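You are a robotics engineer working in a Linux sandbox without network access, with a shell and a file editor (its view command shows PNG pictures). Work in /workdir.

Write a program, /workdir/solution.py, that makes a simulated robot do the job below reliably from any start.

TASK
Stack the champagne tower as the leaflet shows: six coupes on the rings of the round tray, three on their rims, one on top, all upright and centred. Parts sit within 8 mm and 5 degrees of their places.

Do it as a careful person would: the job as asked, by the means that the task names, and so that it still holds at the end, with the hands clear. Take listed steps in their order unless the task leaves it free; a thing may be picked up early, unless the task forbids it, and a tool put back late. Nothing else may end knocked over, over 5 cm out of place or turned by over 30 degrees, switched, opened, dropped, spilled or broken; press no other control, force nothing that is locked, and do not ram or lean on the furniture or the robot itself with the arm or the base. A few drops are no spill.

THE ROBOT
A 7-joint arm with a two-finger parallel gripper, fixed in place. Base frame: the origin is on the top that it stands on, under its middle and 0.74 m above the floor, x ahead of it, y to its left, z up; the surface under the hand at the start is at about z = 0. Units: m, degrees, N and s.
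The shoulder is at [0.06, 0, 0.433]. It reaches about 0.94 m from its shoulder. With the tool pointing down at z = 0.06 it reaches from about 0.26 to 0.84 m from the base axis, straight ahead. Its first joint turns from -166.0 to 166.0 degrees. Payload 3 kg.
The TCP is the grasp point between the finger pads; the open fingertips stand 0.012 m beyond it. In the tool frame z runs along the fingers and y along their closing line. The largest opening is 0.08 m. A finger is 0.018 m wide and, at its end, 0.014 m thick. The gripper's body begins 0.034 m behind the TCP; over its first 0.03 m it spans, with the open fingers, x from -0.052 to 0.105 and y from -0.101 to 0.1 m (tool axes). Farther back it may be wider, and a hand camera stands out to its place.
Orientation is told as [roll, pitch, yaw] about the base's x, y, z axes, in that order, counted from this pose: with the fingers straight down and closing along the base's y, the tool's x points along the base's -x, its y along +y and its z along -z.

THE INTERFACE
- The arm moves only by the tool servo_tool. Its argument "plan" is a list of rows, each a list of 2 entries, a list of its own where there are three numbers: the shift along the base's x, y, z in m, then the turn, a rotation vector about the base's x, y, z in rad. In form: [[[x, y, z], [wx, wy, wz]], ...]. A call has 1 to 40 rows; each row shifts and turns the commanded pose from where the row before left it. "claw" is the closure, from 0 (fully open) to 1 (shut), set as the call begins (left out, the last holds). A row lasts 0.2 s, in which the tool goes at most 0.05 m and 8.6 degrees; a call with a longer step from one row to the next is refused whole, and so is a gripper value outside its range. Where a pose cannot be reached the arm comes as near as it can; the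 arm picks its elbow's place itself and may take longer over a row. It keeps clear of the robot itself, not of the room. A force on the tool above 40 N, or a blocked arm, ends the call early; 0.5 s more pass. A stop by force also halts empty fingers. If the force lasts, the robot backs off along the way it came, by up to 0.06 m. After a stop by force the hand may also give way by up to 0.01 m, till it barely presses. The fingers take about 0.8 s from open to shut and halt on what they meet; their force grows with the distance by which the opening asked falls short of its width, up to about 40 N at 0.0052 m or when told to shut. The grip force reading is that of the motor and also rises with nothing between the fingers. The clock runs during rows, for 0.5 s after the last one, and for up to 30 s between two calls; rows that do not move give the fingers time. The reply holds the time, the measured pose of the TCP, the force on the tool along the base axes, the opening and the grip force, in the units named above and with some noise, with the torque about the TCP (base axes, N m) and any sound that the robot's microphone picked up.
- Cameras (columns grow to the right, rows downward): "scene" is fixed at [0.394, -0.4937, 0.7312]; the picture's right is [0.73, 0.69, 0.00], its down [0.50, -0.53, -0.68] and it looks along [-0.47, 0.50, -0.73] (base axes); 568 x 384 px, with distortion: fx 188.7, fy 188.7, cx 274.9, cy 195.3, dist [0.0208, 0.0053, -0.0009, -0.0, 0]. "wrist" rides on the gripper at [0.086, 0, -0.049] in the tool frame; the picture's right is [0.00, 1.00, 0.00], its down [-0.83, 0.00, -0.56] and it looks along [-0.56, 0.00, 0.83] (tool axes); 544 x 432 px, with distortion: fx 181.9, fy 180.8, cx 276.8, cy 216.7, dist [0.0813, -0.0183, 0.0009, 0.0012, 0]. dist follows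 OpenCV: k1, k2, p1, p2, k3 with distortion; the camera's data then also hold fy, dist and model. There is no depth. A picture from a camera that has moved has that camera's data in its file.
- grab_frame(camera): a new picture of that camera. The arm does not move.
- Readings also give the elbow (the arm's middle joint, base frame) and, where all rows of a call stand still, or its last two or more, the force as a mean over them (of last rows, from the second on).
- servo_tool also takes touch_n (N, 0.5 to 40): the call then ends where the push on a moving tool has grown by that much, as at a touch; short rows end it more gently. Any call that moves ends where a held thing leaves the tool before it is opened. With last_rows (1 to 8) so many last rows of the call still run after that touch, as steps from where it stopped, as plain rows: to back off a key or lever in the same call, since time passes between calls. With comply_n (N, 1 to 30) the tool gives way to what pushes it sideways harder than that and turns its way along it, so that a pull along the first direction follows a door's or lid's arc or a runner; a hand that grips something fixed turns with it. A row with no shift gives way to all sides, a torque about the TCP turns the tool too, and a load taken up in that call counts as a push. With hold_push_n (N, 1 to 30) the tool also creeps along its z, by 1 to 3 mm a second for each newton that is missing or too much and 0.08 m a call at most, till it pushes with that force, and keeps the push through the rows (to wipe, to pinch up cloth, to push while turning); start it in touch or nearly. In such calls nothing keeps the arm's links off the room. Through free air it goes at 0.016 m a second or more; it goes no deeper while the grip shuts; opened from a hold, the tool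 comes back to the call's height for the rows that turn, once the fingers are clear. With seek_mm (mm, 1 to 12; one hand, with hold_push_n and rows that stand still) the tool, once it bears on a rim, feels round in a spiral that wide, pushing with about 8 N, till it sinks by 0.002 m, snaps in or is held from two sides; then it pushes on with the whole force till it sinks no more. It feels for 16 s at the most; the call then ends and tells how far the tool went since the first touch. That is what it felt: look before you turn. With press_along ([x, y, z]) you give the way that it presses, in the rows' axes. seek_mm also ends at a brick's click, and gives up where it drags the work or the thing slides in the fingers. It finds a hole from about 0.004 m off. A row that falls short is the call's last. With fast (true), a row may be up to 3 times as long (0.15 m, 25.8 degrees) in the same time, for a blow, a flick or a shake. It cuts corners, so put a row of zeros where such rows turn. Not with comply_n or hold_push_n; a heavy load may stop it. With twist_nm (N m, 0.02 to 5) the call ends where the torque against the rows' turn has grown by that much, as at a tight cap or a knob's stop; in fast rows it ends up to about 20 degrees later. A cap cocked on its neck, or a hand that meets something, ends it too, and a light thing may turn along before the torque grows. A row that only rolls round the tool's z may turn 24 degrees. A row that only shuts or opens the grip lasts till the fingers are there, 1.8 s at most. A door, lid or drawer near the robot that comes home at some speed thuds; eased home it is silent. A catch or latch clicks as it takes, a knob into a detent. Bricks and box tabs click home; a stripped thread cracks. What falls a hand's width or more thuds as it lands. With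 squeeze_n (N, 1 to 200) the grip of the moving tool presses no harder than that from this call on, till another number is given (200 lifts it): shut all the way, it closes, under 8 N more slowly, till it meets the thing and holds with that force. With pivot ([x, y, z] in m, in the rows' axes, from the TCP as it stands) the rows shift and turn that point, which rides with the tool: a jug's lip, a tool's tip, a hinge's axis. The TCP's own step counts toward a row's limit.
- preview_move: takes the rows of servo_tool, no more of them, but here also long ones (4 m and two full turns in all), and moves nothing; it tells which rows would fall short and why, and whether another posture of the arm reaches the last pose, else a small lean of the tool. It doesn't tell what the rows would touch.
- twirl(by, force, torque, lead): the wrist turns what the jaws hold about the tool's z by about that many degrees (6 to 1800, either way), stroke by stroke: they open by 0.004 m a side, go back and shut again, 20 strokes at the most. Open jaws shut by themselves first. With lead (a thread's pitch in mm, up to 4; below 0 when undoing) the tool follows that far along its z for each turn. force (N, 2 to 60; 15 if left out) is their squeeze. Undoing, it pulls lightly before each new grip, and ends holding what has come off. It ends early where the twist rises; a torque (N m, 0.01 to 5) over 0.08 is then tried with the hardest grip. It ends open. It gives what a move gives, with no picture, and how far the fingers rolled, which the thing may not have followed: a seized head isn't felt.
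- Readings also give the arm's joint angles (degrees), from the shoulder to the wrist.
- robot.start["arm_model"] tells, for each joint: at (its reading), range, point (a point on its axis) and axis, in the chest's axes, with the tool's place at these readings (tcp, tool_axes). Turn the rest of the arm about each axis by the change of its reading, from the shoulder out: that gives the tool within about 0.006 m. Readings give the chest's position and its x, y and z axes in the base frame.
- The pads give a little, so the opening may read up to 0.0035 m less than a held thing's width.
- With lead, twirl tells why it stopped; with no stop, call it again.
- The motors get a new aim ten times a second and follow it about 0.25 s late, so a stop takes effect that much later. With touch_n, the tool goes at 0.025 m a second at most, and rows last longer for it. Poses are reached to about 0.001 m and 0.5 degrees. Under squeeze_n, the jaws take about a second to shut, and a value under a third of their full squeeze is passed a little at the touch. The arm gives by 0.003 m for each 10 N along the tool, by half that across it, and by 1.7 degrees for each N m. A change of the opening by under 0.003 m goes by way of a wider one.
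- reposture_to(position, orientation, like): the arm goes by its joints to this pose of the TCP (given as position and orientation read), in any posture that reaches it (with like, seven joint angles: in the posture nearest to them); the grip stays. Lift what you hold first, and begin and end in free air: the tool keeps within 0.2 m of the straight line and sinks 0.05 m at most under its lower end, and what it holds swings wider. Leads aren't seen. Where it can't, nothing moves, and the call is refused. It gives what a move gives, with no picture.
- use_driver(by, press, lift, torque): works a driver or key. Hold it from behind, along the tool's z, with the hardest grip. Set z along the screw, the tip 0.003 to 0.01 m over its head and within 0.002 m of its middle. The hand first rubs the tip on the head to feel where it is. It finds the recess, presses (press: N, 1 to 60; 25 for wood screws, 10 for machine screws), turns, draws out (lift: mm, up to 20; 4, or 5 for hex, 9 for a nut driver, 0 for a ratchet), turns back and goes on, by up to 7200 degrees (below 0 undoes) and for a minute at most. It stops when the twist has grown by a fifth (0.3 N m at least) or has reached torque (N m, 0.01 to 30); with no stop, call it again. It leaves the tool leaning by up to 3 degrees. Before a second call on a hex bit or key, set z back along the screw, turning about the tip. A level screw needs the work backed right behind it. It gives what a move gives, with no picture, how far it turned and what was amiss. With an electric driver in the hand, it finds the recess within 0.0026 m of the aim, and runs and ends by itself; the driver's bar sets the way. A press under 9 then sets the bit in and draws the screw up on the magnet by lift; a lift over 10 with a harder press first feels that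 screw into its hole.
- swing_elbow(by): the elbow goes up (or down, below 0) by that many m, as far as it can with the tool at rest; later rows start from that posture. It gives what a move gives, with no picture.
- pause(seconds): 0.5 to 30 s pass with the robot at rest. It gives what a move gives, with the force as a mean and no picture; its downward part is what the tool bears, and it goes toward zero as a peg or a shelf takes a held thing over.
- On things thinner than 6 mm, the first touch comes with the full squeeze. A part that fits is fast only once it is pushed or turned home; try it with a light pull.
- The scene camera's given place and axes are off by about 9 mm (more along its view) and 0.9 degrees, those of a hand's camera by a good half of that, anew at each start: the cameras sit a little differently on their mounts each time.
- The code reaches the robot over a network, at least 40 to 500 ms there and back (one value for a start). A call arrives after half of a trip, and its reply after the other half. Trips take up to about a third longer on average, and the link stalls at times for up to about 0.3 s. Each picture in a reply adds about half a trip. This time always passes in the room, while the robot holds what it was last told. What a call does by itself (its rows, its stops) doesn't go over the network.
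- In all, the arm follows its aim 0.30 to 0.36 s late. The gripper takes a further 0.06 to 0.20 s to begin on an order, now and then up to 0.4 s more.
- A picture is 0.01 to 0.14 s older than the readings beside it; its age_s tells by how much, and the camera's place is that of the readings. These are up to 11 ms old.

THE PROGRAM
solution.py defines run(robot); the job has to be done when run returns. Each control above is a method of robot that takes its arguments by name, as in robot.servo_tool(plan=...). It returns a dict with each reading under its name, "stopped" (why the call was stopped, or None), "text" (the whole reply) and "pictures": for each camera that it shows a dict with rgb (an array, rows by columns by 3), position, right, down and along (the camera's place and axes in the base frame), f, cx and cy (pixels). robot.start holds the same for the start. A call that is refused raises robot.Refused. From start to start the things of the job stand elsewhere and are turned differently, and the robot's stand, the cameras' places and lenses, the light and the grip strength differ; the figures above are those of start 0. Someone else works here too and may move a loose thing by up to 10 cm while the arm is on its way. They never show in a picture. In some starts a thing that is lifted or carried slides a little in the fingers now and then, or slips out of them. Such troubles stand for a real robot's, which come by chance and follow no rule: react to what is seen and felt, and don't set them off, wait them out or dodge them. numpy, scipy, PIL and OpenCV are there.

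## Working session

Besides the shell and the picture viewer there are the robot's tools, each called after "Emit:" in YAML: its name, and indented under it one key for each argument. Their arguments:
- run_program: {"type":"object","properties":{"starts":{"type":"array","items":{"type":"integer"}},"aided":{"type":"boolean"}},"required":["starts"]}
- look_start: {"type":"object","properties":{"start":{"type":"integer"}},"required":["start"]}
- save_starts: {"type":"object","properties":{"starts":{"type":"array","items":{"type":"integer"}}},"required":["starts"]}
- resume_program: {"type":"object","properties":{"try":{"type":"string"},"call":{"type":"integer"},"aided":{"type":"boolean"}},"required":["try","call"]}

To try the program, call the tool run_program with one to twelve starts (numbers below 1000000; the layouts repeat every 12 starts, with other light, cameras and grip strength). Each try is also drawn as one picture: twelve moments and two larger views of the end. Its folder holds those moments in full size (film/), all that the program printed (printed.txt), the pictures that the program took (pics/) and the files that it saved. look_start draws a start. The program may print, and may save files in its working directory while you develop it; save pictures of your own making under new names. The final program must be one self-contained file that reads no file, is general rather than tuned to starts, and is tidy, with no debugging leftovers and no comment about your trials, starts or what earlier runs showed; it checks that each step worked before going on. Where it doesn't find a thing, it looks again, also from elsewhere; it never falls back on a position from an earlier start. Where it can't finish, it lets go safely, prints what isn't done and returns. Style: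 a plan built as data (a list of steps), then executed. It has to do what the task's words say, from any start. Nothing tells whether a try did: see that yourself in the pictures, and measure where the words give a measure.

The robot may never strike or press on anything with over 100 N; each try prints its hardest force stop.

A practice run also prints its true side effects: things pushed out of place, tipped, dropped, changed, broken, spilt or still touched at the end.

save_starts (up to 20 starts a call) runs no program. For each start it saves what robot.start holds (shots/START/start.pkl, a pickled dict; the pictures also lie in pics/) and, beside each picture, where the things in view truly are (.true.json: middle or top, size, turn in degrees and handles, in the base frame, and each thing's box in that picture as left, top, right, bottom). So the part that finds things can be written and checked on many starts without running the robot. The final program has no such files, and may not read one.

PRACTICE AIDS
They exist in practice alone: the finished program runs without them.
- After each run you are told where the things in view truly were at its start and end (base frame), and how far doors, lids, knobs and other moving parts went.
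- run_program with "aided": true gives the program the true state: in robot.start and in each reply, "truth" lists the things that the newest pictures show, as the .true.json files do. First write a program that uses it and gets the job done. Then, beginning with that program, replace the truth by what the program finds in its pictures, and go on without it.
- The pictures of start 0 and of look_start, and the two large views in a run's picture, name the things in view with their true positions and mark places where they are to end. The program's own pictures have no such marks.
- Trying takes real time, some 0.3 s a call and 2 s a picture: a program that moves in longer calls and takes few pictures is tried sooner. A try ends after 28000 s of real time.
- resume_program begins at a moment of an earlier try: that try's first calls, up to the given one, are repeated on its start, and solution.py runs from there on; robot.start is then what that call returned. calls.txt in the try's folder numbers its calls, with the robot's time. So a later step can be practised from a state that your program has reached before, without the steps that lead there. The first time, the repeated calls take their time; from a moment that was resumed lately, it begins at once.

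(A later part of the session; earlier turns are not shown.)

```bash
cd /workdir/dev; cat p3.py
```

```text
# -------------------------------------------------------------------------------------- planning

Pose = namedtuple("Pose", "position axes")
Held = namedtuple("Held", "foot axis")          # a coupe in the tool's frame
Grip = namedtuple("Grip", "side lean")          # which finger is outside; the lean along the wall
Transfer = namedtuple("Transfer", "source target grip pick_bearing set_bearing")

GRIPS = [Grip(side, lean) for side in (1, -1) for lean in (0.0, 12.0, 22.0, 32.0)]
BEARINGS = np.arange(0.0, 360.0, 7.5)
HOVER = 0.045                       # the hand looks at a coupe from this far over its grip
OVER_RIMS = 0.025                   # a carried foot passes this far over what is under it
LOOKOUT_HEIGHT = 0.38


def hand_outline():
    """Points on the fingers, the body, the camera and the wrist, in the tool's frame."""
    def block(xs, ys, zs):
        return np.stack(np.meshgrid(xs, ys, zs), axis=-1).reshape(-1, 3)

    across = np.linspace(-0.1, 0.1, 9)
    wrist = 0.055 * heading(np.arange(0.0, 360.0, 45.0))
    return np.vstack([block([-0.009, 0.009], [-0.026, -0.011, 0.011, 0.026], [0.012]),
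                      block([-0.011, 0.011], [-0.034, 0.034], [-0.015]),
                      block([-0.03, 0.03], across, [-0.034, -0.1]),
                      block([-0.052], across, [-0.045]),
                      block([0.067, 0.105], [-0.022, 0.022], [-0.034, -0.07]),
                      *(wrist - depth * UP for depth in (0.14, 0.2, 0.27, 0.33))])


HAND = hand_outline()


def outline(poses, held=None):
    """For each pose, points on the hand and on the coupe that it holds."""
    points = [HAND]
    if held is not None:
        points += [ring_points(Ring(None, held.foot + height * held.axis, held.axis, radius), 10)
                   for height, radius in ((0.0, 0.032), (0.065, 0.037), (COUPE_HEIGHT, COUPE_RADIUS))]
    return poses.position[:, None] + np.einsum("nij,kj->nki", poses.axes, np.vstack(points))


def raised(pose, height):
    return Pose(pose.position + height * UP, pose.axes)


def drawn_out(pose, distance):
    """The pose moved up along the wall that lies between the fingers."""
    closing = pose.axes[:, 1]
    return Pose(pose.position + distance * unit(UP - closing[2] * closing), pose.axes)


def pinch_pose(foot, grip, direction):
    """The tool's pose that pinches an upright coupe's wall at this bearing from its middle."""
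    out = heading(direction)
    cos, sin = np.cos(np.radians(WALL_SLANT)), np.sin(np.radians(WALL_SLANT))
    down_wall = -cos * UP - sin * out
    closing = grip.side * (cos * out - sin * UP)
    lean = np.radians(grip.lean)
    fingers = np.cos(lean) * down_wall + np.sin(lean) * np.cross(closing, down_wall)
    depth = 0.0165 - 0.012 * np.cos(lean) - 0.009 * np.sin(lean)
    position = foot + COUPE_HEIGHT * UP + WALL_RADIUS * out + depth * down_wall
    return Pose(position, np.stack([np.cross(closing, fingers), closing, fingers], axis=-1))


def held_in(pose, foot, axis=UP):
    return Held((foot - pose.position) @ pose.axes, axis @ pose.axes)


def hanging(pose, held):
    """The foot and the axis of a held coupe, in the base frame."""
    return pose.position + pose.axes @ held.foot, pose.axes @ held.axis


def setting_pose(foot, held, axes):
    """The tool's pose, as near to these axes as can be, that stands the held coupe on foot."""
    axes = Rotation.align_vectors([UP], [axes @ held.axis])[0].as_matrix() @ axes
    return Pose(foot - axes @ held.foot, axes)


def to_polar(pose):
    """Distance from the base, bearing, height, roll, pitch, and the yaw against the bearing."""
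    offset = pose.position - SHOULDER
    roll, pitch, yaw = Rotation.from_matrix(pose.axes @ FINGERS_DOWN).as_euler("xyz", degrees=True).T
    twist = wrap(yaw - bearing(offset) - 45.0) + 45.0
    return np.stack([apart(offset, 0), bearing(offset), pose.position[..., 2], roll, pitch, twist], axis=-1)


def from_polar(polar):
    distance, angle, height, roll, pitch, twist = np.asarray(polar, float).T
    position = SHOULDER * [1, 1, 0] + distance[..., None] * heading(angle) + height[..., None] * UP
    angles = np.stack([roll, pitch, twist + angle], axis=-1)
    return Pose(position, Rotation.from_euler("xyz", angles, degrees=True).as_matrix() @ FINGERS_DOWN)


def beyond(value, limit, scale):
    """A cost that grows from 0 at the limit to 1 one scale past it."""
    return np.maximum((value - limit) / scale, 0.0) ** 2


def strain(poses):
    """The cost of poses that bring the arm's joints near their ends."""
    fingers = poses.axes[..., 2]
    flange = poses.position - HAND_LENGTH * fingers - SHOULDER
    out = unit(flange * [1, 1, 0])
    offset = unit(out - (out * fingers).sum(axis=-1, keepdims=True) * fingers)
    wrist = flange - WRIST_OFFSET * offset
    ahead = (wrist * out).sum(axis=-1)
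    span = np.hypot(np.maximum(ahead, 0), wrist[..., 2])
    at_wrist = np.arccos(np.clip((span**2 + FOREARM**2 - UPPER_ARM**2) / (2 * span * FOREARM), -1, 1))
    bend = np.degrees(np.arctan2(ahead, -wrist[..., 2]) - at_wrist
                      - np.arcsin((fingers * out).sum(axis=-1))) + 12.0
    twist = to_polar(poses)[..., 5]
    return (beyond(span, 0.245, -0.02) + beyond(span, 0.67, 0.025) + beyond(bend, 0.0, -15.0)
            + beyond(twist, -85.0, -15.0) + beyond(twist, 175.0, 15.0) + (twist / 180.0) ** 2)


class Table:
    """What is known to stand round the robot."""

    WAYS = heading(np.arange(0.0, 360.0, 15.0))

    def __init__(self):
        self.tray = self.leaflet = None
        self.feet, self.ever_seen = [], []

    def update(self, feet):
        self.feet, self.ever_seen = feet, self.ever_seen + feet

    def mark(self, slot):
        return tower_places(self.tray)[slot[0]][slot[1]]

    def place(self, slot):
        """Where a coupe is set: a hair outside its mark, as the rims all but touch."""
        mark = self.mark(slot)
        return mark + (0.015, 0.03, 0.0)[slot[0]] * np.append(mark[:2] - self.tray[:2], 0.0)

    def coupes(self, but=None):
        return [foot for foot in self.feet if foot is not but]

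    def covered(self, foot):
        return any(apart(foot, other) < 2 * COUPE_RADIUS and other[2] > foot[2] + 0.05 for other in self.feet)

    def settled(self, foot, slot):
        """Whether a coupe stands well enough on a mark; one that bears others is left if it may be."""
        return np.linalg.norm(foot - self.mark(slot)) < (1.6 if self.covered(foot) else 1.0) * TOLERANCE

    def open_slots(self):
        """The marks without a coupe: tier by tier, those with a coupe in the way first, then the nearest."""
        slots = [slot for slot in SLOTS if not any(self.settled(foot, slot) for foot in self.feet)]
        return sorted(slots, key=lambda slot: (slot[0], not self.in_the_way(slot), apart(self.mark(slot), SHOULDER)))

    def spare(self):
        return [foot for foot in self.feet if not any(self.settled(foot, slot) for slot in SLOTS)]

    def in_the_way(self, slot):
        return [foot for foot in self.spare() if np.linalg.norm(foot - self.mark(slot)) < 2 * COUPE_RADIUS]

    def clearance(self, points, coupes):
        """How far points lie from the coupes, the tray, the leaflet and the robot's stand."""
        height = points[..., 2]
        gaps = [np.maximum(apart(points, foot) - COUPE_RADIUS, height - foot[2] - COUPE_HEIGHT)
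                for foot in coupes]
        if self.tray is not None:
            gaps.append(np.maximum(apart(points[..., :2], self.tray[:2]) - TRAY_RADIUS, height - TRAY_EDGE))
        gaps.append(np.maximum(PLATE[0] - points, points - PLATE[1]).max(axis=-1))
        gaps.append(apart(points, SHOULDER) - COLUMN_RADIUS)
        if self.leaflet is not None:
            edge, into = self.leaflet
            depth = (points - edge) @ into
            beside = np.abs((points - edge) @ np.cross(UP, into)) - LEAFLET_WIDTH / 2
            before = 0.9 * (height * LEAFLET_SETBACK / LEAFLET_HEIGHT - depth)
            gaps.append(np.max([beside, before, height - LEAFLET_HEIGHT], axis=0) - 0.012)
            gaps.append(LEAFLET_DEPTH - depth)
        return np.min(gaps, axis=0)

    def overhang(self, points):
        """How far points reach out of the area of the job; other things and walls stand beyond it."""
        if self.tray is None:
            return np.zeros(points.shape[:-1])
        tray = self.WAYS[:, :2] @ self.tray[:2]
        extents = np.max([self.WAYS @ foot + COUPE_RADIUS for foot in self.ever_seen] + [tray + TRAY_RADIUS], axis=0)
        low, high = extents + 0.04, np.max([extents + 0.01, tray + 0.33, self.WAYS @ SHOULDER + 0.3], axis=0)
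        return (points @ self.WAYS.T - np.where(points[..., 2:] < 0.21, low, high)).max(axis=-1)

    def crowding(self, poses, coupes, held=None):
        """The cost of poses in which the hand or its coupe comes near things or strays outside."""
        points = outline(poses, held)
        gap = self.clearance(points, coupes).min(axis=1)
        return (beyond(gap, 0.014, -0.005) + beyond(gap, 0.04, -0.04)
                + beyond(self.overhang(points).max(axis=1), 0.0, 0.02))

    def grip_costs(self, foot, grip, lift, but):
        """The cost of each bearing for pinching a coupe here, and for rising from there."""
        poses = pinch_pose(foot, grip, BEARINGS)
        return self.crowding(poses, self.coupes(but)) + np.maximum(strain(poses), strain(raised(poses, lift)))

    def transfers(self, slot):
        """Ways to fill a slot, the easiest first."""
        place = self.place(slot)
        blocking = sorted(self.in_the_way(slot), key=lambda foot: apart(foot, place))[:1]
        sources = [foot for foot in blocking or self.spare() if not self.covered(foot)]
        lift = COUPE_HEIGHT + OVER_RIMS
        options = []
        for grip in GRIPS:
            setting = self.grip_costs(place, grip, lift if slot[0] < 2 else HOVER, blocking[0] if blocking else None)
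            for foot in sources:
                picking = self.grip_costs(foot, grip, lift, foot)
                habit = (grip.lean / 25.0) ** 2 + 3.0 * apart(foot[:2], self.tray[:2])
                options += [(picking[i] + setting[j] + habit, Transfer(foot, place, grip, BEARINGS[i], BEARINGS[j]))
                            for i in np.argsort(picking)[:2] for j in np.argsort(setting)[:3]]
        return sorted(options, key=lambda option: option[0])

    def route(self, start, end, held=None, but=None):
        """Poses that lead round the base from start to over end, and down to it.

        A coupe is carried low for as long as the way is clear; the empty hand rises first.
        """
        first, last = to_polar(start), to_polar(end)
        shares = np.linspace(0.0, 1.0, 25)
        lowest = max(first[2], last[2])
        levels = [lowest] + [level for level in (0.208, 0.25, 0.3, 0.34, 0.39) if level > lowest]
        coupes, options = self.coupes(but), []

        def costs(polar):
            poses = from_polar(polar)
            effort = strain(poses)
            return self.crowding(poses, coupes, held) + np.maximum(effort - effort[[0, -1]].max(), 0)

        for bulge in (0.0, 0.05, -0.05, 0.11, -0.12, -0.2):
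            low = first + shares[:, None] * (last - first)
            low[:, 0] += bulge * np.sin(np.pi * shares)
            low[:, 2] = first[2]
            before = np.maximum.accumulate(costs(low) * (shares > 0)) if held else np.where(shares > 0, np.inf, 0)
            for level in levels:
                high = low + (level - first[2]) * np.eye(6)[2]
                after = np.maximum.accumulate(costs(high)[::-1])[::-1]
                total = np.maximum(before, after) + 20.0 * (level - first[2]) * (1 - 0.7 * shares) + 5.0 * abs(bulge)
                rise = total.argmin()
                options.append((total[rise], np.vstack([low[:rise + 1], high[rise:]])))
        polar = min(options, key=lambda option: option[0])[1]
        if self.clearance(outline(from_polar(polar[2:]), held), coupes).min() < 0:
            raise Setback("there is no clear way")
        return [from_polar(row) for row in polar[1:]] + [end]

    def area(self):
        """Points at the height of a rim, wherever a coupe may stand round the tray."""
        points = Grid(self.tray, 0.5, 0.08).at(COUPE_HEIGHT).reshape(-1, 3)
        return points[(apart(points[:, :2], self.tray[:2]) < 0.5) & (self.clearance(points, []) > 0.03)]

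    def lookouts(self, lens, targets, count):
        """Poses high over the table, well off the wall, that show the targets from several sides."""
        middle = bearing(np.append(self.tray[:2], 0.0) - SHOULDER) + RANDOM.uniform(-6.0, 6.0)
        polar = np.stack(np.meshgrid(np.linspace(0.33, 0.65, 5), middle + np.arange(-60.0, 61.0, 12.0),
                                     LOOKOUT_HEIGHT, 0.0, (0.0, 12.0, 24.0), np.arange(-60.0, 61.0, 30.0)),
                         axis=-1).reshape(-1, 6)
        poses = from_polar(polar)
        free = self.crowding(poses, self.feet) + strain(poses) < 0.6
        shown = lens.shows(np.einsum("nki,nij->nkj", targets - poses.position[:, None], poses.axes))
        cameras = poses.position + poses.axes @ lens.position
        wanted, chosen = np.ones(len(targets)), []
        while len(chosen) < count and free.any():
            best = np.argmax(np.where(free, shown @ wanted, -1.0))
            wanted *= 0.25 ** shown[best]
            free &= apart(cameras, cameras[best]) > 0.1
            chosen.append(polar[best])
        return [from_polar(row) for row in sorted(chosen, key=lambda row: row[1])]


def over_tray(tray):
    """Lookouts that keep the hand close over the tray, turned so that the camera's mount shows."""
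    offset = np.append(tray[:2], 0.0) - SHOULDER
    out = unit(offset * [1, 1, 0])
    poses = []
    for ahead, aside, pitch, twist in ((-0.15, 0.0, 0, 0), (0.02, 0.14, 18, -50), (0.08, 0.0, 24, 0),
                                       (0.02, -0.14, 18, 50), (-0.05, 0.0, 12, 90)):
        spot = offset + ahead * out + aside * np.cross(UP, out)
        poses.append(from_polar([np.clip(apart(spot, 0), 0.3, 0.66), bearing(spot), LOOKOUT_HEIGHT, 0.0, pitch, twist]))
    return poses
```

```bash
cd /workdir/dev; cat p4.py p5.py
```

```text
# ---------------------------------------------------------------------------------------- moving

STILL = [[0.0, 0.0, 0.0], [0.0, 0.0, 0.0]]


def change(start, end):
    return end.position - start.position, Rotation.from_matrix(end.axes @ start.axes.T).as_rotvec()


def rows_through(poses, step):
    """Rows of even speed through the poses, with a rest wherever the way turns sharply."""
    changes = [change(a, b) for a, b in zip(poses, poses[1:])]
    legs, last = [[poses[0]]], None
    for pose, (shift, _) in zip(poses[1:], changes):
        if np.linalg.norm(shift) > 0.002:
            if last is not None and unit(shift) @ last < 0.5:
                legs.append([legs[-1][-1]])
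            last = unit(shift)
        legs[-1].append(pose)
    rows = []
    for leg in legs:
        lengths = [max(np.linalg.norm(shift) / step, np.degrees(np.linalg.norm(twist)) / 7.0, 1e-6)
                   for shift, twist in map(change, leg, leg[1:])]
        knots = np.cumsum([0.0] + lengths)
        times = np.linspace(0.0, knots[-1], int(np.ceil(knots[-1])) + 1)
        positions = interp1d(knots, [pose.position for pose in leg], axis=0)(times)
        turns = Slerp(knots, Rotation.from_matrix([pose.axes for pose in leg]))(times)
        twists = (turns[1:] * turns[:-1].inv()).as_rotvec()
        rows += np.stack([np.diff(positions, axis=0), twists], axis=1).tolist() + [STILL]
    return rows


class Arm:
    """The robot's controls, in terms of poses."""

    def __init__(self, robot):
        self.robot, self.reading = robot, robot.start
        self.aim = self.pose
        self.lens = View(robot.start["pictures"]["wrist"]).riding(self.pose)

    @property
    def pose(self):
        axes = Rotation.from_euler("xyz", self.reading["orientation"], degrees=True).as_matrix()
        return Pose(np.array(self.reading["position"], float), axes @ FINGERS_DOWN)

    @property
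    def gripping(self):
        return 0.0012 < self.reading["width"] < 0.010

    def reaches(self, poses):
        rows = [[part.tolist() for part in change(a, b)] for a, b in zip([self.aim] + poses, poses)]
        try:
            return "would fall short" not in self.robot.preview_move(plan=rows)["text"]
        except self.robot.Refused:
            return False

    def try_move(self, poses, step=0.04, **options):
        """Goes through the poses. Gives why the arm stopped on the way, or None."""
        rows = rows_through([self.aim] + poses, step)
        for first in range(0, len(rows), 40):
            self.reading = self.robot.servo_tool(plan=rows[first:first + 40], **options)
            if self.reading["stopped"]:
                self.aim = self.pose
                return self.reading["stopped"]
        shift, twist = change(self.pose, poses[-1])
        if np.linalg.norm(shift) > 0.009 or np.degrees(np.linalg.norm(twist)) > 3.0:
            self.aim = self.pose
            return "the arm fell short"
        self.aim = poses[-1]
        return None

    def move(self, poses, step=0.04, **options):
        reason = self.try_move(poses, step, **options)
        if reason:
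            raise Setback(reason)

    def trim(self, pose, within=0.0008):
        """Takes out the small error that a move leaves."""
        for _ in range(3):
            self.aim = self.pose
            if np.linalg.norm(pose.position - self.aim.position) < within:
                break
            self.move([pose], 0.004)
        self.aim = self.pose

    def raise_elbow(self):
        """Undoes the sideways drift of the elbow that moves round the base leave behind."""
        if abs(self.reading["joint angles"][2]) > 22.0:
            self.reading = self.robot.swing_elbow(by=0.3)
            self.aim = self.pose

    def jaws(self, closure):
        self.reading = self.robot.servo_tool(plan=[STILL] * 6, claw=closure)

    def view(self, camera="wrist"):
        return View(self.robot.grab_frame(camera=camera)["pictures"][camera])


# --------------------------------------------------------------------------------------- the job

class Job:
    """The steps of the job, and what is known between them."""

    def __init__(self, robot):
        self.arm, self.table = Arm(robot), Table()
        self.mount = None           # the error of the hand camera's mount
        self.transfer = None        # the move of a coupe that is under way
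        self.held = None            # how that coupe hangs in the fingers
        self.blocked = []           # poses that the arm failed to take

    def view(self):
        view = self.arm.view()
        return view if self.mount is None else view.mounted(self.mount)

    def look_from(self, poses):
        views = []
        for pose in poses:
            self.arm.move(self.table.route(self.arm.aim, pose))
            self.arm.raise_elbow()
            views.append(self.view())
        return views

    def look_at(self, targets):
        return self.look_from(self.table.lookouts(self.arm.lens, targets, 4))

    def search_tray(self):
        """The tray's rough place, from the scene camera or else from a sweep of the hand camera."""
        tray, score = spot_tray(self.arm.view("scene"), np.array([0.3, 0.0]), 0.75)
        for angle in (0.0, -45.0, 45.0, -90.0, 90.0):
            if score > 0.38:
                break
            view, = self.look_from([from_polar([0.3, angle, LOOKOUT_HEIGHT, 0.0, 0.0, 0.0])])
            tray, score = spot_tray(view, SHOULDER + 0.45 * heading(angle), 0.35)
        note("search", tray, score)
        if score <= 0.38:
            raise Setback("the tray is not to be seen")
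        return tray

    def find_tray(self):
        """Finds the tray by its rings, from them how the hand camera sits, and the leaflet."""
        self.mount = None
        views = self.look_from(over_tray(self.search_tray()))
        tray, score = spot_tray(views[2], views[2].position, 0.3)
        tray, mount, shares = calibrate(views, tray)
        note("tray", tray, mount, shares, score)
        if shares.min() < 0.5:
            raise Setback("the tray's rings do not show")
        views = [view.mounted(mount) for view in views]
        self.table.leaflet = spot_leaflet(views, tray)
        note("leaflet", self.table.leaflet)
        if self.table.leaflet is None:
            raise Setback("the leaflet is not to be seen")
        self.mount, self.table.tray = mount, tray
        return views

    def survey(self):
        """Finds the tray and the coupes, and looks from elsewhere as long as some are missing."""
        table = self.table
        if self.mount is not None:
            marks = [table.mark(slot) for slot in (SLOTS[:3] + SLOTS[-1:])]
            views = self.look_at(np.array(table.feet + marks) + COUPE_HEIGHT * UP)
            tray, shares = measure_tray(views, table.tray)
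            note("tray again", tray, tray - table.tray, shares)
        if self.mount is None or np.sort(shares)[-2] < 0.25:
            views = self.find_tray()
        table.update(count_coupes(views, table.tray))
        for _ in range(2):
            if len(table.feet) < len(SLOTS):
                views += self.look_at(table.area())
                table.update(count_coupes(views, table.tray))
        note("survey", len(table.feet), table.open_slots(), [min((1000 * (f - table.mark(s)) for f in table.feet), key=np.linalg.norm)[:2].round(1) for s in SLOTS if s not in table.open_slots()])

    def pick_pose(self):
        return pinch_pose(self.transfer.source, self.transfer.grip, self.transfer.pick_bearing)

    def put_pose(self):
        _, target, grip, _, direction = self.transfer
        pose = pinch_pose(target, grip, direction)
        return pose if self.held is None else setting_pose(target, self.held, pose.axes)

    def choose(self, slot):
        """Settles on a coupe and a grip with which the whole move is in reach."""
        table, arm = self.table, self.arm
        for n, (cost, transfer) in enumerate(table.transfers(slot)[:40]):
            pick = pinch_pose(transfer.source, transfer.grip, transfer.pick_bearing)
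            put = pinch_pose(transfer.target, transfer.grip, transfer.set_bearing)
            try:
                way = table.route(arm.aim, raised(pick, HOVER))
                carry = table.route(raised(pick, 0.03), raised(put, OVER_RIMS), held_in(pick, transfer.source), transfer.source)
            except Setback:
                continue
            if arm.reaches(way[::4] + [raised(pick, HOVER), pick] + carry[::2] + carry[-2:] + [put, raised(put, HOVER)]):
                self.transfer = transfer
                note("CHOOSE", slot, n, cost, transfer, to_polar(pick), to_polar(put), 'lowshare', np.mean([p.position[2] < 0.13 for p in carry]), carry[-2].position[2])
                return
        raise Setback("no coupe for the next place is in reach")

    def approach(self, slot):
        self.arm.move(self.table.route(self.arm.aim, raised(self.pick_pose(), HOVER)), claw=AJAR)
        self.arm.raise_elbow()

    def sight(self, slot):
        """Measures the coupe from close by, since it may have been moved meanwhile."""
        view, source = self.view(), self.transfer.source
        foot, shares = measure_coupe([view], source, (8, 4, 2))
        note("sight", foot, foot - source, shares)
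        if shares[0, 0] < 0.4:
            raise Setback("the coupe is no longer where it stood")
        self.table.feet = self.table.coupes(but=source) + [foot]
        self.transfer = self.transfer._replace(source=foot)

    def pinch(self, slot):
        pick = self.pick_pose()
        before = drawn_out(pick, 0.024)
        self.arm.move([before], 0.012)
        self.arm.trim(before)
        self.arm.move([pick], 0.005, touch_n=3.0)
        self.arm.jaws(SHUT)
        note("pinch", self.arm.pose.position - pick.position, self.arm.reading["width"], self.arm.reading["finger_force"], self.arm.reading["ft_force"])
        if not self.arm.gripping:
            raise Setback("the fingers missed the coupe's wall")
        self.held = held_in(self.arm.pose, self.transfer.source)
        self.table.feet = self.table.coupes(but=self.transfer.source)

    def check_hold(self):
        """Measures how the coupe hangs now."""
        if not self.arm.gripping:
            raise Setback("the coupe slipped out")
        view, pose = self.view(), self.arm.pose
        foot, axis, shares = measure_tilted(view, *hanging(pose, self.held), pose.axes[:, 1])
        note("hold", foot + 0.045 * axis, "tilt", np.degrees(np.arccos(axis[2])), "rim", held_in(pose, foot + 0.09 * axis).foot, axis @ pose.axes, shares, self.arm.reading["width"])
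        if shares.sum() < 0.8:
            raise Setback("the coupe does not show in the fingers")
        self.held = held_in(pose, foot, axis)

    def lift(self, slot):
        self.arm.move([raised(self.arm.aim, 0.03)], 0.01)
        self.check_hold()

    def carry(self, slot):
        way = self.table.route(self.arm.aim, raised(self.put_pose(), OVER_RIMS), self.held)
        self.arm.move(way[:-1], 0.03)
        self.check_hold()

    def lower(self, slot):
        above = raised(self.put_pose(), 0.04)
        if self.arm.aim.position[2] > above.position[2] + 0.01:
            self.arm.move([Pose(np.append(above.position[:2], self.arm.aim.position[2]), above.axes), above], 0.015)
            self.check_hold()
            self.arm.trim(raised(self.put_pose(), 0.04))
        self.arm.move([raised(self.put_pose(), 0.012)], 0.006, touch_n=3.0)
        self.check_hold()
        self.arm.trim(raised(self.put_pose(), 0.01))

    def set_down(self, slot):
        put = self.put_pose()
        reason = self.arm.try_move([raised(put, -0.005)], 0.001, touch_n=1.6)
        note("touch", reason and reason[:60], self.arm.pose.position - put.position, self.arm.reading["ft_force"], self.arm.reading["width"])

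    def let_go(self, slot=None):
        self.arm.jaws(AJAR)
        self.held = None
        self.arm.move([drawn_out(self.arm.aim, 0.02), raised(self.arm.aim, HOVER)], 0.01)
        self.arm.raise_elbow()

    def check_stand(self, slot):
        foot, shares = measure_coupe([self.view()], self.transfer.target)
        note("stand", self.transfer.target, foot - self.transfer.target, shares)
        self.transfer = None
        if shares[0, 0] < 0.4 or not self.table.settled(foot, slot):
            raise Setback("the coupe does not stand on its mark")
        self.table.feet.append(foot)

    def inspect(self, slot):
        """Looks the table over again, and makes sure of every tier up to this slot's."""
        self.survey()
        if any(tier <= slot[0] for tier, _ in self.table.open_slots()):
            raise Setback("a coupe of the tower is off its mark")

    def free_hand(self):
        """Stands a held coupe back where it came from, and draws the fingers out."""
        if self.held is not None and self.arm.gripping:
            source, _, _, direction, _ = self.transfer
            self.transfer = self.transfer._replace(target=source, set_bearing=direction)
            for step in (Job.carry, Job.lower, Job.set_down):
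                step(self, None)
        if self.transfer is not None:
            self.let_go()
            self.transfer = None


TRANSFER = [Job.choose, Job.approach, Job.sight, Job.pinch, Job.lift, Job.carry, Job.lower,
            Job.set_down, Job.let_go, Job.check_stand]
ATTEMPTS = 5


def build_plan(slots):
    """The steps that fill these slots; each tier is inspected before the next is begun."""
    plan = []
    for slot, following in zip(slots, slots[1:] + [None]):
        plan += [(step, slot) for step in TRANSFER]
        if following is None or following[0] != slot[0]:
            plan.append((Job.inspect, slot))
    return plan


def run(robot):
    job = Job(robot)
    for _ in range(ATTEMPTS):
        try:
            job.free_hand()
            job.survey()
            for step, slot in build_plan(job.table.open_slots()):
                step(job, slot)
            print("The tower stands.")
            return
        except (Setback, robot.Refused) as reason:
            note("SETBACK", reason, job.arm.reading["position"], job.arm.reading["width"])
            print("Setback:", str(reason)[:80])
    print("Not done.")
```

```bash
cd /workdir/dev; cat sum.py slides.py t5.py; ls ../runs | tail -12; grep -n -B12 -A6 "SETBACK" ../runs/013_start28/log.txt | grep -v swing_elbow | cut -c1-260 | tail -30
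```

```text
import re,sys,glob,numpy as np
for d in sorted(sum((glob.glob(f'/workdir/runs/{a}_*') for a in sys.argv[1:]),[]),key=lambda d:int(d.split('start')[-1])):
    L=open(d+'/log.txt').read().split('\n'); print('==',d.split('/')[-1],end=' ')
    q=[abs(int(re.search(r'q \((\S+) (\S+) (\S+)',l).group(3))) for l in L if 'PIC' in l]; print('maxq3',max(q),'pics',len(q),end=' ')
    S=[l for l in L if ' survey ' in l]
    if S:
        o=np.array([x.split() for x in re.findall(r'\[(.*?)\]',S[-1])],float)
        print('final',S[-1].split()[2],len(o),'maxoff',np.linalg.norm(o,axis=1).max().round(1) if len(o) else '', end=' ')
    print('minq',min([float(x) for l in L if ' count ' in l for x in re.findall(r'[\d.]+',l)[1:]] or [0]),'rounds',sum(' count ' in l for l in L),'/',len(S))
    base=None
    for l in L:
        if 'CHOOSE' in l: base=None; slot=l.split('CHOOSE')[1][:6]
        m=re.search(r' hold .*tilt ([\d.e-]+) rim \[(.*?)\].* ([\d.]+)$',l)
        if m:
            z=float(m.group(2).split()[2])*1000
            if z-(2.5 if base is None else base)>3.5 or float(m.group(1))>5: print('   slide',l.split()[0],slot,'%.0f->%.0f tilt %s'%(base or 0,z,m.group(1)))
            base=z
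        if re.search('SETBACK|NEW champagne coupe|NEW tower|INJECT',l) or ('TEXT' in l and 'preview' not in l and not re.search(r'TEXT \S+ (hardest|stops so far)[^|]*(\| stops so far[^|]*)?$',l)): print('  ',l[:190])
import re,sys,glob,numpy as np
for d in sorted(sum((glob.glob(f'/workdir/runs/{a}_*') for a in sys.argv[1:]),[])):
    try: L=open(d+'/log.txt').read().split('\n')
    except FileNotFoundError: continue
    out=[];cur=None
    for l in L:
        if ' CHOOSE' in l:
            cur=[];out.append(cur); m=re.search(r'\((-?1) (\d+)\) [\d.]+ [\d.]+\).* ([\d.]+)$',l); cur.append('L%s h%.2f'%(m.group(2),float(m.group(3))))
        m=re.search(r' hold .*tilt ([\d.e-]+) rim \[(.*?)\].* ([\d.]+)$',l)
        if m and cur is not None:
            r=np.array(m.group(2).split(),float); cur.append('%.0f'%(r[2]*1000)+('(%.0f°)'%float(m.group(1)) if float(m.group(1))>2.5 else ''))
        if 'SETBACK' in l and cur is not None: cur.append('!'+l.split('SETBACK')[1][:30])
    print(d.split('/')[-1],' | '.join(' '.join(c) for c in out))
import sys,glob,json,time
from main import *
from cam import load
def pics(run,cam='wrist'): return sorted(f[:-4] for f in glob.glob(f'../runs/{run}/pics/*_{cam}.png'))
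if __name__=='__main__':
    P=pics('008_start2')[1:7]; V=[View(load(p)) for p in P]
    tray,m,sh=calibrate(V,np.array([.463,-.306,95])); print(tray,m,sh)
    V=[v.mounted(m) for v in V]
    g=Grid(tray,0.6,0.002); votes=coupe_votes(V,g,0.0)
    for p in g.peaks(votes,0.2,0.05)[:14]:
        f,sh=measure_coupe(V,p); print(np.round(f,3),round(votes[apart(g.flat,p)<1e-4][0],2),np.round(np.sort(sh@[.65,.35])[::-1],2))
010_start3
010_start5
011_start0
012_start0
013_start24
013_start25
013_start26
013_start27
013_start28
013_start29
013_start31
013_start35
182-#184  TRUE (0.535 0.062 0.207) 0 (0.161 0.252)
183-#184 hold [0.5353 0.061 0.2072] tilt 0.3598 rim [-0.0004 -0.0374 0.0031] [ 0.2071 -0.153 -0.9663] [0.7833 0.75 ] 0.004
184-#186  PIC wrist t 304.6 (0.5689 0.079 0.2227) (-9.1 12.3 -62.2) 0.004 q (2 19 4 124 8 49 61)
185-#186  TRUE (0.536 0.062 0.18) 0 (0.134 0.225)
186-#186 hold [0.5364 0.0613 0.1804] tilt 0.6024 rim [-0.0004 -0.037 0.003 ] [ 0.2028 -0.1544 -0.967 ] [0.8 0.6667] 0.004
187-#190  PIC wrist t 309.5 (0.5698 0.078 0.194) (-9 12 -61.8) 0.004 q (2 22 4 124 8 46 61)
188-#190  TRUE (0.537 0.06 0.151) 0 (0.106 0.196)
189-#190 hold [0.5373 0.0617 0.1524] tilt 1.577 rim [ 0.0005 -0.0369 0.0025] [ 0.1829 -0.1641 -0.9693] [0.7833 0.7167] 0.004
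190-#192 touch stopped in row 10: the force on the tool changed by as much [-0.0003 -0.0007 0.002 ] (0.1 -0.3 -0.3) 0.004
191-#195  PIC wrist t 318.1 (0.5692 0.0769 0.2281) (-9.6 10.6 -62.4) 0.0223 q (3 18 3 124 6 49 63)
192-#195  TRUE (0.536 0.057 0.14) 0 (0.095 0.185)
193-#195 stand [0.537 0.0599 0.095 ] [ 0.0001 -0.0038 0. ] [[0.9 0.5167]]
194:#195 SETBACK the coupe does not stand on its mark (0.5692 0.0769 0.2281) 0.0223
195-#197  PIC wrist t 321.1 (0.6257 0.0683 0.3793) (0.4 23.9 -52.9) 0.0223 q (-1 14 2 106 19 74 46)
196-#199  PIC wrist t 323.2 (0.5239 0.1564 0.3799) (0 11.9 -41) 0.0223 q (6 -3 8 128 11 61 49)
197-#201  PIC wrist t 325.5 (0.6756 0.2105 0.3811) (0 12 -41) 0.0223 q (8 24 8 91 6 70 55)
198-#203  PIC wrist t 327.8 (0.4824 0.2513 0.3802) (0.1 -0.3 -29.1) 0.0223 q (16 -6 14 133 1 52 58)
199-#203 tray again [ 0.6 0.1 12.8] [ 0.0011 -0.0019 0.0718] [0.4944 0.5556 0.5889 0.6 ]
200-#203 count (0.92 0.62 0.83 0.8 0.78 0.7 0.55 0.48 0.83 0.82)
```

```bash
cd /workdir/dev; sed -i "s/and 'preview' not in l and/and 'preview' not in l and 'swing_elbow' not in l and/" sum.py; cat > t10.py <<'E'
import re,sys,glob,numpy as np
for d in sorted(sum((glob.glob(f'/workdir/runs/{a}_*') for a in sys.argv[1:]),[])):
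    L=open(d+'/log.txt').read().split('\n'); o=[];tl=[];cur=[]
    for l in L:
        if 'CHOOSE' in l: cur=[]
        m=re.search(r' hold .*tilt ([\d.e-]+)',l)
        if m: cur.append(float(m.group(1)))
        m=re.search(r' stand \[.*?\] \[(.*?)\]',l)
        if m: o.append('%.1f(%.1f)'%(1000*np.linalg.norm(np.array(m.group(1).split(),float)),cur[-1] if cur else 0))
    print(d.split('/')[-1],' '.join(o))
E
python3 t10.py 013; python3 slides.py 013
```

```text
013_start24 2.1(0.3) 1.5(0.1) 0.4(0.4) 0.7(0.5) 1.8(0.6) 0.9(0.5) 1.8(0.6) 0.9(0.3) 1.1(0.4) 0.5(0.3)
013_start25 1.3(0.2) 0.6(0.4) 0.6(0.5) 0.5(0.1) 0.5(0.2) 0.9(0.3) 0.6(0.4) 1.3(0.3) 0.2(0.1) 1.6(0.5)
013_start26 0.9(0.2) 0.1(0.1) 0.6(0.6) 1.0(0.4) 0.6(0.3) 0.2(0.2) 0.6(0.3) 1.0(0.2) 0.7(0.5) 1.6(0.2)
013_start27 0.3(0.1) 0.7(0.2) 2.1(0.4) 1.1(0.4) 1.3(0.9) 0.1(0.1) 1.7(0.3) 0.7(0.3) 1.2(0.1) 1.2(0.2)
013_start28 2.0(0.4) 0.6(0.1) 1.8(0.5) 0.6(0.4) 0.5(0.2) 0.5(0.5) 0.5(0.5) 3.8(1.6) 1.5(0.1) 0.9(0.3)
013_start29 0.8(0.1) 0.7(0.2) 0.4(0.1) 1.5(0.3) 0.3(0.5) 0.5(0.3) 0.9(0.4) 0.5(0.3) 0.6(0.2)
013_start31 0.4(0.2) 0.3(0.3) 1.1(0.2) 1.6(0.3) 0.8(0.2) 0.9(0.4) 2.1(0.4) 0.9(0.3) 0.6(0.3) 1.0(0.3)
013_start35 1.1(0.2) 0.9(0.1) 0.3(0.4) 2.3(0.2) 0.9(0.0) 0.6(0.2) 0.6(0.2) 0.5(0.3) 1.9(0.2) 1.4(0.2)
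013_start24 L32 h0.12 3 1 2 | L22 h0.21 5 5 6 6 | L12 h0.21 2 3 3 3 | L0 h0.21 4 3 3 3 | L12 h0.21 3 4 4 3 | L0 h0.21 0 0 0 0 | L32 h0.21 5 4 4 | L0 h0.25 3 3 3 3 | L0 h0.30 1 1 2 1 | L12 h0.30 2 2 2
013_start25 L0 h0.12 2 2 2 | L0 h0.21 1 1 1 2 | L0 h0.21 -0 0 0 1 | L0 h0.21 2 1 1 1 | L0 h0.21 3 2 2 2 | L0 h0.21 2 2 2 2 | L0 h0.21 2 2 2 | L12 h0.25 2 2 2 2 | L0 h0.30 2 2 2 2 | L32 h0.30 4 4 4
013_start26 L0 h0.12 2 2 2 | L0 h0.21 2 2 2 2 | L0 h0.21 1 2 2 2 | L0 h0.21 2 2 2 2 | L0 h0.21 1 1 1 1 | L0 h0.21 2 2 2 2 | L0 h0.21 1 2 1 | L0 h0.30 1 1 1 0 | L0 h0.30 2 3 2 2 | L0 h0.30 1 1 1
013_start27 L0 h0.12 1 1 1 | L0 h0.21 2 2 2 2 | L0 h0.21 0 1 0 1 | L0 h0.21 2 2 2 2 | L0 h0.21 1 2 1 2 | L0 h0.21 2 3 3 3 | L0 h0.21 1 2 2 | L22 h0.25 4 4 4 4 | L22 h0.30 2 1 2 2 | L22 h0.30 5 4 5
013_start28 L0 h0.12 1 1 1 | L0 h0.21 2 2 2 2 | L0 h0.21 2 3 2 2 | L0 h0.21 1 1 1 1 | L0 h0.21 1 2 1 2 | L0 h0.21 1 1 2 1 | L0 h0.21 1 1 1 | L12 h0.25 3 3 3 2 ! the coupe does not stand on i | L22 h0.30 4 4 4 4 | L22 h0.30 2 3 2
013_start29 L0 h0.12 1 1 1 | L0 h0.21 1 10 11 11 | L0 h0.21 14 15 15 15 | L0 h0.21 ! the coupe is no longer where  | L0 h0.21 1 1 1 0 | L0 h0.21 1 2 1 2 | L0 h0.21 1 1 1 1 | L0 h0.21 1 1 1 | L22 h0.25 16(6°) ! stopped in row 18: the held t | L0 h0.21 0 1 0 | L0 h0.25 1 1 1 1 ! no coupe for the next place i ! no coupe for the next place i ! no coupe for the next place i
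013_start31 L32 h0.12 3 3 2 | L22 h0.21 3 3 3 3 | L22 h0.21 2 12(7°) 12 12 | L0 h0.21 1 1 1 1 | L0 h0.21 1 1 1 1 | L0 h0.21 0 0 1 0 | L32 h0.21 3 2 2 | L0 h0.21 2 2 2 | L0 h0.30 1 2 2 2 | L12 h0.30 2 2 2
013_start35 L32 h0.12 4 3 3 | L22 h0.21 5 3 3 3 | L12 h0.21 ! the coupe is no longer where  | L12 h0.21 4 4 4 4 | L0 h0.12 0 0 1 | L0 h0.21 2 14(7°) 13 13 | L0 h0.21 1 13 13 13 | L22 h0.21 4 5 5 | L0 h0.21 1 1 1 | L0 h0.30 2 2 2 2 | L0 h0.30 1 2 2
```

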